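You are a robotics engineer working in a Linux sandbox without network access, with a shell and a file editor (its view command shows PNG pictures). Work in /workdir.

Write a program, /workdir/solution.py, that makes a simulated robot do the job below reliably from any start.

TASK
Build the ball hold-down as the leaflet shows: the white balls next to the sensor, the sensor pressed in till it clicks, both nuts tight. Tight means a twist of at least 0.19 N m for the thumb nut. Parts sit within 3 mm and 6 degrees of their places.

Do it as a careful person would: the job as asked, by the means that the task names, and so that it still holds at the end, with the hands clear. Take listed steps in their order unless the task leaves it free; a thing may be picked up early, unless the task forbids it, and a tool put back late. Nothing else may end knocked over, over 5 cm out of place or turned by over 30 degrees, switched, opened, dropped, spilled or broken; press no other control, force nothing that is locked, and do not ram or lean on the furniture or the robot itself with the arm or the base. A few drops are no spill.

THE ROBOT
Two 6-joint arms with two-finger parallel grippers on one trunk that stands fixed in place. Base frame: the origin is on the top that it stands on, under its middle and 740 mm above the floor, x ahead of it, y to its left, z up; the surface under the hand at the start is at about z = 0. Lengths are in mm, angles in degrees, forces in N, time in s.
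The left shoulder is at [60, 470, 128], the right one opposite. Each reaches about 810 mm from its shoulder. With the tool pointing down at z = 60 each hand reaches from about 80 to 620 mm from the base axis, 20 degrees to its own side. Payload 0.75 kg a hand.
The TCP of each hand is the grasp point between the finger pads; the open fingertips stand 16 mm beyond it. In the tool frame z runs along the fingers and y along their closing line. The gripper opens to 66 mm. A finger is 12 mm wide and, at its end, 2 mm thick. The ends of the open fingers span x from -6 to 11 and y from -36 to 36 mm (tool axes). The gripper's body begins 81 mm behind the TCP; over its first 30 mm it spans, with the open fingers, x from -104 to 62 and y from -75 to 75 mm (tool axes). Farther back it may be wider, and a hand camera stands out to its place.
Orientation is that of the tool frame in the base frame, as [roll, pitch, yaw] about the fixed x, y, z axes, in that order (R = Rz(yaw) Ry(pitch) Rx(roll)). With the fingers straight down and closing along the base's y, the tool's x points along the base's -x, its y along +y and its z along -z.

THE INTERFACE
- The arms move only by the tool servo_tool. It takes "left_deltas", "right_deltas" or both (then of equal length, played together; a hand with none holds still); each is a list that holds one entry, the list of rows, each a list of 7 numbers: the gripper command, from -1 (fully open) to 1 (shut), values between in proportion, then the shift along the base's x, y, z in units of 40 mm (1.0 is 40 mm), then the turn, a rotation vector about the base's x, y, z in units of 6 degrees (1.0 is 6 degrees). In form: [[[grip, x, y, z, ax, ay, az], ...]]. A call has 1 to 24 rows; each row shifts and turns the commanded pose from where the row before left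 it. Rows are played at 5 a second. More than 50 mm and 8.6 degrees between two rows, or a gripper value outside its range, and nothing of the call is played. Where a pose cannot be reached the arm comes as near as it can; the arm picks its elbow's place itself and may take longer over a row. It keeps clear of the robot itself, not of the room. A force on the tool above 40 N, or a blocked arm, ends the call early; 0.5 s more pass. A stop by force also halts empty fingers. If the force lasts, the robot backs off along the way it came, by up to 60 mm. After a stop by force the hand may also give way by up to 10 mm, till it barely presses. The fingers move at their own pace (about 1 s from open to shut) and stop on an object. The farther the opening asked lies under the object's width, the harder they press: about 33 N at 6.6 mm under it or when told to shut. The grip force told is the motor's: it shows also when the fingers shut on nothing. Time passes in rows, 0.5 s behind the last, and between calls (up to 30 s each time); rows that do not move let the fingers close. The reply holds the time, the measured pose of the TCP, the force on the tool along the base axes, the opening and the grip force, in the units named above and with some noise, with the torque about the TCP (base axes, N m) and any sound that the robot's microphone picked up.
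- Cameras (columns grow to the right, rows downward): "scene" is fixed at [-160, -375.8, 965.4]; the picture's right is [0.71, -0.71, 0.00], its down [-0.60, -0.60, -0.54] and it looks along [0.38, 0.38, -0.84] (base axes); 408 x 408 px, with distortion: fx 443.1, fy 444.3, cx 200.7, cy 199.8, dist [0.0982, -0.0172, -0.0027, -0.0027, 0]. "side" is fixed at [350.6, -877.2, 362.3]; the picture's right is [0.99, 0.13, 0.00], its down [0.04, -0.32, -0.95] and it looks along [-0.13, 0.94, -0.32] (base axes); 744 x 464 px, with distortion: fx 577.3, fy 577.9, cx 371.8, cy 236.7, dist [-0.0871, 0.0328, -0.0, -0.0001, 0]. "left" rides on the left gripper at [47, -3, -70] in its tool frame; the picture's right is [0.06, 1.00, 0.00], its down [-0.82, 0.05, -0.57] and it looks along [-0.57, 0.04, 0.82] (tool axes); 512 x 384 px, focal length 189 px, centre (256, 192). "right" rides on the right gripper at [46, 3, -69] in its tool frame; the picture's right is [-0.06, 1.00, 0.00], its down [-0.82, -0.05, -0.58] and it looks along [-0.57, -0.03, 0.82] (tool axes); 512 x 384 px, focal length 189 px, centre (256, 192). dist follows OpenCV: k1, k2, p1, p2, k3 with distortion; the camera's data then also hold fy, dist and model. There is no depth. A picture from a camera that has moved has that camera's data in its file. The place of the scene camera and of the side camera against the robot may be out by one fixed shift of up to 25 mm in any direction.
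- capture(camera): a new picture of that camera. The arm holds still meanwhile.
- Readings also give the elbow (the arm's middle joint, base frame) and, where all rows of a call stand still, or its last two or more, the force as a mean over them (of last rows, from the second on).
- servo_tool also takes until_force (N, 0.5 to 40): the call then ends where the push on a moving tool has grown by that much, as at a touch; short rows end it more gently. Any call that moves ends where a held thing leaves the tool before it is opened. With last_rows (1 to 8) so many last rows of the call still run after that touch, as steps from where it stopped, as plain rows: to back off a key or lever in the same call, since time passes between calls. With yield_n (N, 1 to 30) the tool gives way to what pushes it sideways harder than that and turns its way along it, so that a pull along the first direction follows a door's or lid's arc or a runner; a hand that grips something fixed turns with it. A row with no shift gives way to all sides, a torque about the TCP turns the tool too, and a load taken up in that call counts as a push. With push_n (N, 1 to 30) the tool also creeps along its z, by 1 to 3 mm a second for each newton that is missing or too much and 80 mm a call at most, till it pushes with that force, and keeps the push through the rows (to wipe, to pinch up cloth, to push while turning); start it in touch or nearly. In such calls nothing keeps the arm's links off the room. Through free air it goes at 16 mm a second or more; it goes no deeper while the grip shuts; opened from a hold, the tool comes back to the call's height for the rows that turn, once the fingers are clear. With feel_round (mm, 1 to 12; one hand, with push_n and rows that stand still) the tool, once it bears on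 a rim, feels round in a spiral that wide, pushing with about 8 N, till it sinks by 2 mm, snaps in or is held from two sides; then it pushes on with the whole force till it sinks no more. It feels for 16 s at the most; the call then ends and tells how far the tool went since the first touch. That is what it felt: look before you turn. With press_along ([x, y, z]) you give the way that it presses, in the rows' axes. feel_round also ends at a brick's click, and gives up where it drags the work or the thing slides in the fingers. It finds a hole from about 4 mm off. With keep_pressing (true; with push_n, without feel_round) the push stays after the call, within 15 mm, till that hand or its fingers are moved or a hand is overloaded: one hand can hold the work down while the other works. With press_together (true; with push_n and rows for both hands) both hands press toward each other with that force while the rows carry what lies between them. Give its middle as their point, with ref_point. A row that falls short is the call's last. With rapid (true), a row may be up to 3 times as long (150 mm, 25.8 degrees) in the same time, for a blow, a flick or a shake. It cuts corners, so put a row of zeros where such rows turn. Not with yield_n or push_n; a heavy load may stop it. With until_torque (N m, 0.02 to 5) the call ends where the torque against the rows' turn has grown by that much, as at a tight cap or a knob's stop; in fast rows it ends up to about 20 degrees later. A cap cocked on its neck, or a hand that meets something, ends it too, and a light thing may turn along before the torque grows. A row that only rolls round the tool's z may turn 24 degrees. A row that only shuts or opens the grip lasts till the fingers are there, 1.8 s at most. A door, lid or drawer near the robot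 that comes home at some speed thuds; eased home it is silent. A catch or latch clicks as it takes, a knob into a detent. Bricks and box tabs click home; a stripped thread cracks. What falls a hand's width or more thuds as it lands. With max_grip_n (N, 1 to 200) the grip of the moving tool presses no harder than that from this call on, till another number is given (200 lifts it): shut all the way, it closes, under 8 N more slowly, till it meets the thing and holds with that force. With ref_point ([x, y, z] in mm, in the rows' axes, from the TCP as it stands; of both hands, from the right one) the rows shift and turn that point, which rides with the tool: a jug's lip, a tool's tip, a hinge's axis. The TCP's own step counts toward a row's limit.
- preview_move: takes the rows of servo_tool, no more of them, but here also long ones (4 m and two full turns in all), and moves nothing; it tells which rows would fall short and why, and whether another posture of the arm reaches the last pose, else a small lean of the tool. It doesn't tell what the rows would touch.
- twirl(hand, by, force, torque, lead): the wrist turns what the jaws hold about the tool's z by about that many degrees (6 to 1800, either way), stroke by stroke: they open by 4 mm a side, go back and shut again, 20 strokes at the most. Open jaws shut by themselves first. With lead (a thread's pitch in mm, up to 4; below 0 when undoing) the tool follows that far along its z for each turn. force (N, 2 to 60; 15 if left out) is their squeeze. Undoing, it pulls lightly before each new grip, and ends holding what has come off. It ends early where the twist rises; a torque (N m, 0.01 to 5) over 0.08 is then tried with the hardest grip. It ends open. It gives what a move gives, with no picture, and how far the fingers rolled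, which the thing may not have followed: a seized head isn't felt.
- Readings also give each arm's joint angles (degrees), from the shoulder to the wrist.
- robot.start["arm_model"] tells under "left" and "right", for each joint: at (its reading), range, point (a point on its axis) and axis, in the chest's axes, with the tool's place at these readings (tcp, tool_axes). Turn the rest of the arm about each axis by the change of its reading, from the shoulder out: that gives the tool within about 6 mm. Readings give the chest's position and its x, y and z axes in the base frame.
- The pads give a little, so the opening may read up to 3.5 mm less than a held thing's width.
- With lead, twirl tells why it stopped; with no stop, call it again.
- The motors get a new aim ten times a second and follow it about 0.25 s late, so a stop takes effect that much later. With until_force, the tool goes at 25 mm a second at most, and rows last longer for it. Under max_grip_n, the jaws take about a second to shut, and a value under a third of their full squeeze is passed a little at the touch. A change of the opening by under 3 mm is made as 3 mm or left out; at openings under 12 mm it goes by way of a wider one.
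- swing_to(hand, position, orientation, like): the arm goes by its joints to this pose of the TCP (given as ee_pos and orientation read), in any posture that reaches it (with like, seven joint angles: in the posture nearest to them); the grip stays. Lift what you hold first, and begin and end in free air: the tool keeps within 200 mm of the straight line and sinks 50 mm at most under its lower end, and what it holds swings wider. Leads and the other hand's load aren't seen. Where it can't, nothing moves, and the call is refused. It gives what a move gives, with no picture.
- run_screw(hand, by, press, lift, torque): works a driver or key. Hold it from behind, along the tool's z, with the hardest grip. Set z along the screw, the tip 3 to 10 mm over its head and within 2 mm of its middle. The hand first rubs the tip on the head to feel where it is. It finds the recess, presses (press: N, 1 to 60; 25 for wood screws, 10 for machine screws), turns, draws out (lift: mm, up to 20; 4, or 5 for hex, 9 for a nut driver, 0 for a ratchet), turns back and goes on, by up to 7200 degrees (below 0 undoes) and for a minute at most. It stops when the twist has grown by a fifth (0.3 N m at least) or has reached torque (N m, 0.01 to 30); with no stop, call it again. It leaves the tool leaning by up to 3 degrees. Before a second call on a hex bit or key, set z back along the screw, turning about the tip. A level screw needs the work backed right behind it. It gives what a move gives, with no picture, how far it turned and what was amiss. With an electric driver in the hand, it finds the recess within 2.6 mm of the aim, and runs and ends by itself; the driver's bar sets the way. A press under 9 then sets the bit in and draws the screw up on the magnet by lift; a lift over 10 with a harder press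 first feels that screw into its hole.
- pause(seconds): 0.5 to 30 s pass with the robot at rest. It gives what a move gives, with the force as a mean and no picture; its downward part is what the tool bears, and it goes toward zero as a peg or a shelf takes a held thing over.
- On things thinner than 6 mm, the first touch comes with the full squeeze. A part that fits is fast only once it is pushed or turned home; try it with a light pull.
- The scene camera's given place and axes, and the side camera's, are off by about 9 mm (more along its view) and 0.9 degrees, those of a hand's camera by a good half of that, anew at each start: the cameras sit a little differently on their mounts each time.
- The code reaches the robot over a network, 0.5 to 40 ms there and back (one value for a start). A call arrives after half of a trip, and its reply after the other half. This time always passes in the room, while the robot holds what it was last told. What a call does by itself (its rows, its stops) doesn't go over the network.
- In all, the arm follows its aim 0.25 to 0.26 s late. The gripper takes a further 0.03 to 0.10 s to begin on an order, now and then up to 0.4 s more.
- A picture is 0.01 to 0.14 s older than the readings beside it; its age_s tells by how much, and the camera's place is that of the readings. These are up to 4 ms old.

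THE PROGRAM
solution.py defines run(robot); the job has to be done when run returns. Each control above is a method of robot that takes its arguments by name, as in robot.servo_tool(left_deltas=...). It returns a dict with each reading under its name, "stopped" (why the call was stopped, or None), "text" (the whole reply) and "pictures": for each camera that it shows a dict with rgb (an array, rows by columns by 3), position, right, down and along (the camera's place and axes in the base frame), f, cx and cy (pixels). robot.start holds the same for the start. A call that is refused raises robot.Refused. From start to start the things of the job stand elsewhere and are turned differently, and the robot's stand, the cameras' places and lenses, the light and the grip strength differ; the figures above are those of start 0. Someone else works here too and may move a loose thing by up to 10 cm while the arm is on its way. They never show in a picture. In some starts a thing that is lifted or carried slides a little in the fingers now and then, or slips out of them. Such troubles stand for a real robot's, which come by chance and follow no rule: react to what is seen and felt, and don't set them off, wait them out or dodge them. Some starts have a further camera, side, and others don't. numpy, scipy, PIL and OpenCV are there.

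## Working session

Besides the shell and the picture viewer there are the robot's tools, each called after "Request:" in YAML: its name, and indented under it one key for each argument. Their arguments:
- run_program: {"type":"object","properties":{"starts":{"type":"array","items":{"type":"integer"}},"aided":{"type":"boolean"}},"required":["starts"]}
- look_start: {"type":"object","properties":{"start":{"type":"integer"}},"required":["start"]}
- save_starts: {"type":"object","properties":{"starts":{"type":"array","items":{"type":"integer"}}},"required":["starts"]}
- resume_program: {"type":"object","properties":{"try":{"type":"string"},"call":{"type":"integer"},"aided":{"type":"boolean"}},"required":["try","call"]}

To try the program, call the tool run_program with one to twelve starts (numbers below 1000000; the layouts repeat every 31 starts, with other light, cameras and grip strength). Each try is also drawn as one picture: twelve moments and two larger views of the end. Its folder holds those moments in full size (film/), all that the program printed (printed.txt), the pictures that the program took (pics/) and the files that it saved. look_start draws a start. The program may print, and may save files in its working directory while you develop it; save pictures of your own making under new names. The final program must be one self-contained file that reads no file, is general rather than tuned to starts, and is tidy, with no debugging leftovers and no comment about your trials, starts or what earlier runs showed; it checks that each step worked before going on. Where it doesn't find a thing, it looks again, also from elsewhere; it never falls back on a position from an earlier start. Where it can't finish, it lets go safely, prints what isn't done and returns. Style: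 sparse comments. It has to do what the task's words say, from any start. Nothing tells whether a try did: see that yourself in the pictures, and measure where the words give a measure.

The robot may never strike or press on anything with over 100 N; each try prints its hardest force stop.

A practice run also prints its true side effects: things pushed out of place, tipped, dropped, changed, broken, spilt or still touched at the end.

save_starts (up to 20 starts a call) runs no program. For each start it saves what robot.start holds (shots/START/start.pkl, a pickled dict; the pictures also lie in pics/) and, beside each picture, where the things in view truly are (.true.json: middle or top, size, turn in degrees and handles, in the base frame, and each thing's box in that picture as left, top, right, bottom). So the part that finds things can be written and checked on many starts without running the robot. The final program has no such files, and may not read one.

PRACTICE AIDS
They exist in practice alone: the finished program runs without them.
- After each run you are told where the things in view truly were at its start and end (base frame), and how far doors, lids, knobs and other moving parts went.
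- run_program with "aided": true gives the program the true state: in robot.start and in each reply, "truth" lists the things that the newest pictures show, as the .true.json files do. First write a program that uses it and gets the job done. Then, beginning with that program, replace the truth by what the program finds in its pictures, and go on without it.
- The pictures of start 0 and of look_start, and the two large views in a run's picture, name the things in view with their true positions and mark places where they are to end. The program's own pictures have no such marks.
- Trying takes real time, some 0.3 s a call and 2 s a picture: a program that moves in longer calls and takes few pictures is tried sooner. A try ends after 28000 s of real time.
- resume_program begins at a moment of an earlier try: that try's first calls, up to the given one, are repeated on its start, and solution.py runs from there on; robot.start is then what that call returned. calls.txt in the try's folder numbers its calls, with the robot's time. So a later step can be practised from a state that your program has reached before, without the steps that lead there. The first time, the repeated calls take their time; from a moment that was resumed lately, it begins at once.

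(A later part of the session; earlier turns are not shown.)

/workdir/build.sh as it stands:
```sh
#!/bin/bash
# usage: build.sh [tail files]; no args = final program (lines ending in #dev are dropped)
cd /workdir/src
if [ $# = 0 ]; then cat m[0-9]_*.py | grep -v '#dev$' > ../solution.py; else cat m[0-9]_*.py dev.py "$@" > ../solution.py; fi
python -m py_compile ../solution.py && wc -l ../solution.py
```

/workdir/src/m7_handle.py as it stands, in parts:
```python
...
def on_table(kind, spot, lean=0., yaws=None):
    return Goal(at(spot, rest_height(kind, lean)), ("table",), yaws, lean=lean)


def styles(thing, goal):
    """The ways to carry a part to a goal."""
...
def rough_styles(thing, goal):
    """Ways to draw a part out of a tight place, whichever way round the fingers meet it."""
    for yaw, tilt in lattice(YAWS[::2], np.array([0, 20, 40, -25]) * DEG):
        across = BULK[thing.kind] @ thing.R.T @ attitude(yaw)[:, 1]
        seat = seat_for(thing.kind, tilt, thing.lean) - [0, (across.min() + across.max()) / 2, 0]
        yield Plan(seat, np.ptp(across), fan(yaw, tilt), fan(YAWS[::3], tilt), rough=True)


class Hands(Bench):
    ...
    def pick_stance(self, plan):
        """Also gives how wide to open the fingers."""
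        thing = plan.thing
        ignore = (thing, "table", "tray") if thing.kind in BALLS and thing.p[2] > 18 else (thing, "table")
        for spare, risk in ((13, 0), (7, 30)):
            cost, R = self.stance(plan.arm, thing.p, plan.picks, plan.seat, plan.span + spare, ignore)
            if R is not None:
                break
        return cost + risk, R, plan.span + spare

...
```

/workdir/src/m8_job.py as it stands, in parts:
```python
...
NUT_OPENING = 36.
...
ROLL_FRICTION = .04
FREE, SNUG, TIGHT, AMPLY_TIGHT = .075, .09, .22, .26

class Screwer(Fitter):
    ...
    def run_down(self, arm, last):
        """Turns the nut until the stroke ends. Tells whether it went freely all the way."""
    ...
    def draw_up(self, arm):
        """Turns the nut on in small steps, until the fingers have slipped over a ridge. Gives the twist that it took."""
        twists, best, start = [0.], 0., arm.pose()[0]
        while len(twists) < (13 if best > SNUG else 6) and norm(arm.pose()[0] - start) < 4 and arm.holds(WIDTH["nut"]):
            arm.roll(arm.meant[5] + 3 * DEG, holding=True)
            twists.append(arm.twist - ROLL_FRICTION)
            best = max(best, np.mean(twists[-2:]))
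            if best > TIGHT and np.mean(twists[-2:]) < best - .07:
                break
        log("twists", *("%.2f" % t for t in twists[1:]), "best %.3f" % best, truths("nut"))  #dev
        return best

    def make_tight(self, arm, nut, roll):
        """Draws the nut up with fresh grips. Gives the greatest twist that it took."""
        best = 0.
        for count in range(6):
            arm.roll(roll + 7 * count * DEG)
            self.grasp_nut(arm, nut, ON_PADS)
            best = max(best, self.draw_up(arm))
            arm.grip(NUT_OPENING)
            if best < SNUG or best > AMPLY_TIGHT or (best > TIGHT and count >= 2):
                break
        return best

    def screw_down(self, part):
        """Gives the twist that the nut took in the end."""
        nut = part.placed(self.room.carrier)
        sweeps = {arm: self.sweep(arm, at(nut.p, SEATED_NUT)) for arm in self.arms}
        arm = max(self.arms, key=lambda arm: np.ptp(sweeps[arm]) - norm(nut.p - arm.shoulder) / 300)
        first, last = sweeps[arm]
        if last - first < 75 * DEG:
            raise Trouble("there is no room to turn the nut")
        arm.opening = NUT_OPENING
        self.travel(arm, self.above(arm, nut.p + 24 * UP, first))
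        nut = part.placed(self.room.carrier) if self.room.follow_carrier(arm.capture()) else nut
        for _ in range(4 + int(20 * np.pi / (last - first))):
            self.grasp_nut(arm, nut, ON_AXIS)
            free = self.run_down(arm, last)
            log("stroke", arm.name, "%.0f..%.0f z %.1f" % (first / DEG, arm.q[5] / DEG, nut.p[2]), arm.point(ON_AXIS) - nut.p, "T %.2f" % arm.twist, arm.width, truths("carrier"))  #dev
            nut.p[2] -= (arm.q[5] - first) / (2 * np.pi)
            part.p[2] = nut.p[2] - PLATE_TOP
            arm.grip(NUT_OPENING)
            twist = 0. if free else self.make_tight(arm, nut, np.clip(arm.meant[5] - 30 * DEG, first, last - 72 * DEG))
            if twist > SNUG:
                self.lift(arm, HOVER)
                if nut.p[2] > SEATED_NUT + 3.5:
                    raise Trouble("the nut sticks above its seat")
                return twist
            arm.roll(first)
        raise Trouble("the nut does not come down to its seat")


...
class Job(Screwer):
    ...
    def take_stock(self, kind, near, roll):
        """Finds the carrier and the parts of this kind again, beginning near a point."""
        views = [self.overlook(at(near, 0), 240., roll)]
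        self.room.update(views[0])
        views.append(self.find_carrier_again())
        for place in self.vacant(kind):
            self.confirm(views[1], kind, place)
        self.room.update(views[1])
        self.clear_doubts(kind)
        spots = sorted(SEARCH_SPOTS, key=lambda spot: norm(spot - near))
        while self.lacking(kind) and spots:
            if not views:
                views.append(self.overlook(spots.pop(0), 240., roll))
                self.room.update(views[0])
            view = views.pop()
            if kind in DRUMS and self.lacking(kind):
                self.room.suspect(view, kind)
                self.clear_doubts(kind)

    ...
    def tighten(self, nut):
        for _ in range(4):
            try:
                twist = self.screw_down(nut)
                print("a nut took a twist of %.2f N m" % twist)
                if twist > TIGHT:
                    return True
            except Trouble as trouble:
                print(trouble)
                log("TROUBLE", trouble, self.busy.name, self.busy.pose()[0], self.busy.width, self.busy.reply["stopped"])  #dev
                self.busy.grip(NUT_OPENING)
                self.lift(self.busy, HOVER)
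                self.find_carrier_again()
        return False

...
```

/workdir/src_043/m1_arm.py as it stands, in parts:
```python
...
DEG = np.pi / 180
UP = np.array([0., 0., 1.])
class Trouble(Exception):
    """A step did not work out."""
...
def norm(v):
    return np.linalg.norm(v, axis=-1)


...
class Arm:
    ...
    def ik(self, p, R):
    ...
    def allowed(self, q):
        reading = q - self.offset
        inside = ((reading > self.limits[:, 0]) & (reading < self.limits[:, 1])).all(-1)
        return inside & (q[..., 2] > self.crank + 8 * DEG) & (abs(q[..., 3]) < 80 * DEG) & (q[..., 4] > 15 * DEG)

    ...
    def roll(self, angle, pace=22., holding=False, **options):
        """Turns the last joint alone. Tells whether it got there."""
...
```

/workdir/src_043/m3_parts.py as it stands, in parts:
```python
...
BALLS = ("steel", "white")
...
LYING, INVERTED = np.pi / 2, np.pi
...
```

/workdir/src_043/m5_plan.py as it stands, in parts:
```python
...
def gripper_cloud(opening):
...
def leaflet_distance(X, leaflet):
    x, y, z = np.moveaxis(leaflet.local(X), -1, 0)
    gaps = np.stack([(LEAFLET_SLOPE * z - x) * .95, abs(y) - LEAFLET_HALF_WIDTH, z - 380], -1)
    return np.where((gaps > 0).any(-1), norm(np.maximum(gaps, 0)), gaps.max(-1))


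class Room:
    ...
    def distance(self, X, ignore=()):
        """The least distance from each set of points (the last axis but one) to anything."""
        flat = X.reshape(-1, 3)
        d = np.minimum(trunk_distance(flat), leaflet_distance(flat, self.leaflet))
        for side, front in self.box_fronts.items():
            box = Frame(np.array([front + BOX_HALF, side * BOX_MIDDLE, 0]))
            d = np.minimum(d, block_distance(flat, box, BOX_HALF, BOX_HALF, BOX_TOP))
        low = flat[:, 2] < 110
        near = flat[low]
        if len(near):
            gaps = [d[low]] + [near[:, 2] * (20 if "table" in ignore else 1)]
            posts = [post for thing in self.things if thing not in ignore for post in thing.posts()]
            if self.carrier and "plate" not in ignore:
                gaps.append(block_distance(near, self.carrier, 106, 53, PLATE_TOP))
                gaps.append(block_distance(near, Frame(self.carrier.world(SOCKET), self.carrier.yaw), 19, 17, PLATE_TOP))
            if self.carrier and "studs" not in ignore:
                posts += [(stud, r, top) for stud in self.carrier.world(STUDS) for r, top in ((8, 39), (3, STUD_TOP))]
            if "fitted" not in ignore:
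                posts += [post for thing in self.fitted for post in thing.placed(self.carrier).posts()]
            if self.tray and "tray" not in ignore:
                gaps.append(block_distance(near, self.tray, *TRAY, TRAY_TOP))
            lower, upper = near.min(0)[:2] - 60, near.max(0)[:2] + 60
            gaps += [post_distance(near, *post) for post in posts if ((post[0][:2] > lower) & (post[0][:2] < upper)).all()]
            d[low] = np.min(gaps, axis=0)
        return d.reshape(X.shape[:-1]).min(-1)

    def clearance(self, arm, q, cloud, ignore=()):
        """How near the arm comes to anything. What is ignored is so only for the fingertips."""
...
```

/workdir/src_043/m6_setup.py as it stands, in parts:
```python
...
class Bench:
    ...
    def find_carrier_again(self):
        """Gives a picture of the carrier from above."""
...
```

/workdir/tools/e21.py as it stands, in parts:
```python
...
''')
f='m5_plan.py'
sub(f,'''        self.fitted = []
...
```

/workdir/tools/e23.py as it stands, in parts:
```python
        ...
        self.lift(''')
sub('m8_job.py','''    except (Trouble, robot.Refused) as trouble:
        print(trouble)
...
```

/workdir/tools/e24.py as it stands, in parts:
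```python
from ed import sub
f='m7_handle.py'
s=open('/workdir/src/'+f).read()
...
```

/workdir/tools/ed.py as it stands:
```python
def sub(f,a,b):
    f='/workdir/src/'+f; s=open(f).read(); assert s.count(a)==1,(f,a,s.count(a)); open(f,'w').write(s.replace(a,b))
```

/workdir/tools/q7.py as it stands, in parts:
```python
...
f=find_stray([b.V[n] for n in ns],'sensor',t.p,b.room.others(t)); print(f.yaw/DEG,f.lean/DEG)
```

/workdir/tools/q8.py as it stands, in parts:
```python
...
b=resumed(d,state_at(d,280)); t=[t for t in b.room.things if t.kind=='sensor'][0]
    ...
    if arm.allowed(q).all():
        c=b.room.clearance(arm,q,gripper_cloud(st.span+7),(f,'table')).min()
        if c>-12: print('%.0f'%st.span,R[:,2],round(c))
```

```bash
cd /workdir/tools; grep -n "LEAFLET\|def spot_leaflet" -A0 ../src/m*.py | head; sed -n '/def spot_leaflet/,/^$/p' ../src/m2_view.py; cat > e1.py <<'E'
from ed import sub
sub('m5_plan.py','''leaflet_distance(flat, self.leaflet))''','''leaflet_distance(flat, self.leaflet) + 18 * ("leaflet" in ignore))''')
sub('m7_handle.py','''        ignore = (thing, "table", "tray") if thing.kind in BALLS and thing.p[2] > 18 else (thing, "table")
''','''        ignore = (thing, "table") + ("tray",) * (thing.kind in BALLS and thing.p[2] > 18) + ("leaflet",) * plan.rough
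''')
E
python e1.py; sed -i "s/(f,'table')/(f,'table','leaflet')/; s/^for d in runs('043').*/for d in []:/" q8.py; python q8.py
```

```text
../src/m2_view.py:296:def spot_leaflet(views, carrier):
--
../src/m5_plan.py:4:LEAFLET_HALF_WIDTH, LEAFLET_SLOPE = 225., .3
--
../src/m5_plan.py:41:    gaps = np.stack([(LEAFLET_SLOPE * z - x) * .95, abs(y) - LEAFLET_HALF_WIDTH, z - 380], -1)
--
../src/m5_plan.py:122:            ahead, behind = LEAFLET_SLOPE * C[2] - C[0], local[..., 0] - LEAFLET_SLOPE * local[..., 2] + 8
--
../src/m5_plan.py:124:            screened = (behind > 0) & (abs(C[1] + share * (local[..., 1] - C[1])) < LEAFLET_HALF_WIDTH)
def spot_leaflet(views, carrier):
    """The middle and yaw of the leaflet's foot."""
    X = grid((330, 720), (-440, 440), 0, CHART_STEP)
    white, count = np.zeros(X.shape[:2], np.float32), np.zeros(X.shape[:2], np.float32)
    aside = (abs(carrier.local(X)[..., :2]) > [125, 72]).any(-1)
    for view in views:
        light, seen = view.chart(view.light, X)
        seen &= aside & (view.slant(X) < 2.2)
        white += seen * np.clip((light - 1.25) / .2, -1, 1)
        count += seen
    return best_match(white / np.maximum(count, 1), X, leaflet_pattern, np.arange(-24, 25, 2) * DEG)[1]

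-160.34859403822037 90.0
-161.74711584857738 90.0
-161.01626337091605 90.0
FAIL no plan
7.800749063491821
32 [ 0.64  0.   -0.77] -6
33 [ 0.49  0.41 -0.77] -1
41 [ 0.32  0.56 -0.77] -11
```

```bash
cd /workdir/tools; cat > e1.py <<'E'
from ed import sub
sub('m7_handle.py','''("leaflet",) * plan.rough''','''("leaflet",) * thing.stray''')
sub('m7_handle.py','''np.array([0, 20, 40, -25])''','''np.array([0, 20, 38, 52, -25])''')
E
python e1.py; cat >> q8.py <<'E'
for st in styles(f,on_table('sensor',[300,-300],LYING)):
    R=st.picks[0]; c=[]
    for R in st.picks:
        q=arm.ik(f.p-R@st.seat+np.array([50,12,0])[:,None]*UP,np.array([R]*3))
        if arm.allowed(q).all(): c.append((round(b.room.clearance(arm,q,gripper_cloud(st.span+7),(f,'table','leaflet')).min()),R[:,2].round(2).tolist()))
    if c: print(max(c))
E
python q8.py
```

```text
-160.34859403822037 90.0
-161.74711584857738 90.0
-161.01626337091605 90.0
     relay sensor right [ 540.01 -298.83   13.  ] [ 470. -390.   13.] 90.0
     relay sensor right [ 470. -390.   13.] [ 380. -420.   13.] 90.0
     relay sensor right [ 380. -420.   13.] [ 470. -420.   28.] 0.0
ok [('sensor', 52), ('sensor', 0), ('sensor', 35), ('sensor', 0)] 5.226955168991374
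25.051095008850098
32 [ 0.62  0.   -0.79] -11
33 [ 0.47  0.4  -0.79] -4
43 [ 0.14  0.78 -0.62] 7
41 [-0.14  0.78 -0.62] -8
(-12, [0.69, -0.04, -0.72])
(0, [0.45, 0.45, -0.77])
(-10, [0.22, 0.42, -0.88])
(-35, [-0.11, 0.32, -0.94])
(-72, [-0.17, -0.56, -0.81])
(-81, [-0.48, 0.33, -0.81])
(-54, [-0.16, 0.47, -0.87])
(-26, [0.17, 0.56, -0.81])
(-2, [0.69, -0.04, -0.72])
```

```bash
cd /workdir/tools; cat > e1.py <<'E'
from ed import sub
sub('m8_job.py','''FREE, SNUG, TIGHT, AMPLY_TIGHT = .075, .09, .22, .26''','''FREE, SNUG, TIGHT, SURELY_TIGHT, AMPLY_TIGHT = .075, .09, .195, .22, .26''')
sub('m8_job.py','''            if best > TIGHT and np.mean''','''            if best > SURELY_TIGHT and np.mean''')
sub('m8_job.py','''(best > TIGHT and count >= 2)''','''(best > SURELY_TIGHT and count >= 2)''')
sub('m8_job.py','''    def screw_down(self, part):
        """Gives the twist that the nut took in the end."""
''','''    def screw_down(self, part, tried):
        """Gives the twist that the nut took in the end. tried is the arm that has made it snug before, if any."""
''')
sub('m8_job.py','''        arm = max(self.arms, key=lambda arm: np.ptp(sweeps[arm]) - norm(nut.p - arm.shoulder) / 300)
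        first, last = sweeps[arm]
        if last - first < 75 * DEG:
            raise Trouble("there is no room to turn the nut")
        arm.opening = NUT_OPENING
''','''        arm = max((arm for arm in self.arms if np.ptp(sweeps[arm]) > 75 * DEG), default=None,
                  key=lambda arm: (arm is not tried, np.ptp(sweeps[arm]) - norm(nut.p - arm.shoulder) / 300))
        if not arm:
            raise Trouble("there is no room to turn the nut")
        (first, last), arm.opening = sweeps[arm], NUT_OPENING
''')
sub('m8_job.py','''            free = self.run_down(arm, last)
''','''            free = not tried and self.run_down(arm, last)
''')
sub('m8_job.py','''            arm.roll(first)
        raise''','''            tried = None
            arm.roll(first)
        raise''')
sub('m8_job.py','''        for _ in range(4):
            try:
                twist = self.screw_down(nut)
                print("a nut took a twist of %.2f N m" % twist)
                if twist > TIGHT:
                    return True
''','''        """Where one hand leaves little margin over the twist that is asked, the other has a go too."""
        twist, tried = 0., None
        for _ in range(4):
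            try:
                twist = max(twist, self.screw_down(nut, tried))
                if twist > (TIGHT if tried else SURELY_TIGHT):
                    break
                tried = self.busy
''')
sub('m8_job.py','''                self.find_carrier_again()
        return False
''','''                self.find_carrier_again()
        print("a nut took a twist of %.2f N m" % twist)
        return twist > TIGHT
''')
E
python e1.py; cd ..; ./build.sh x0.py
```

```text
2240 ../solution.py
```

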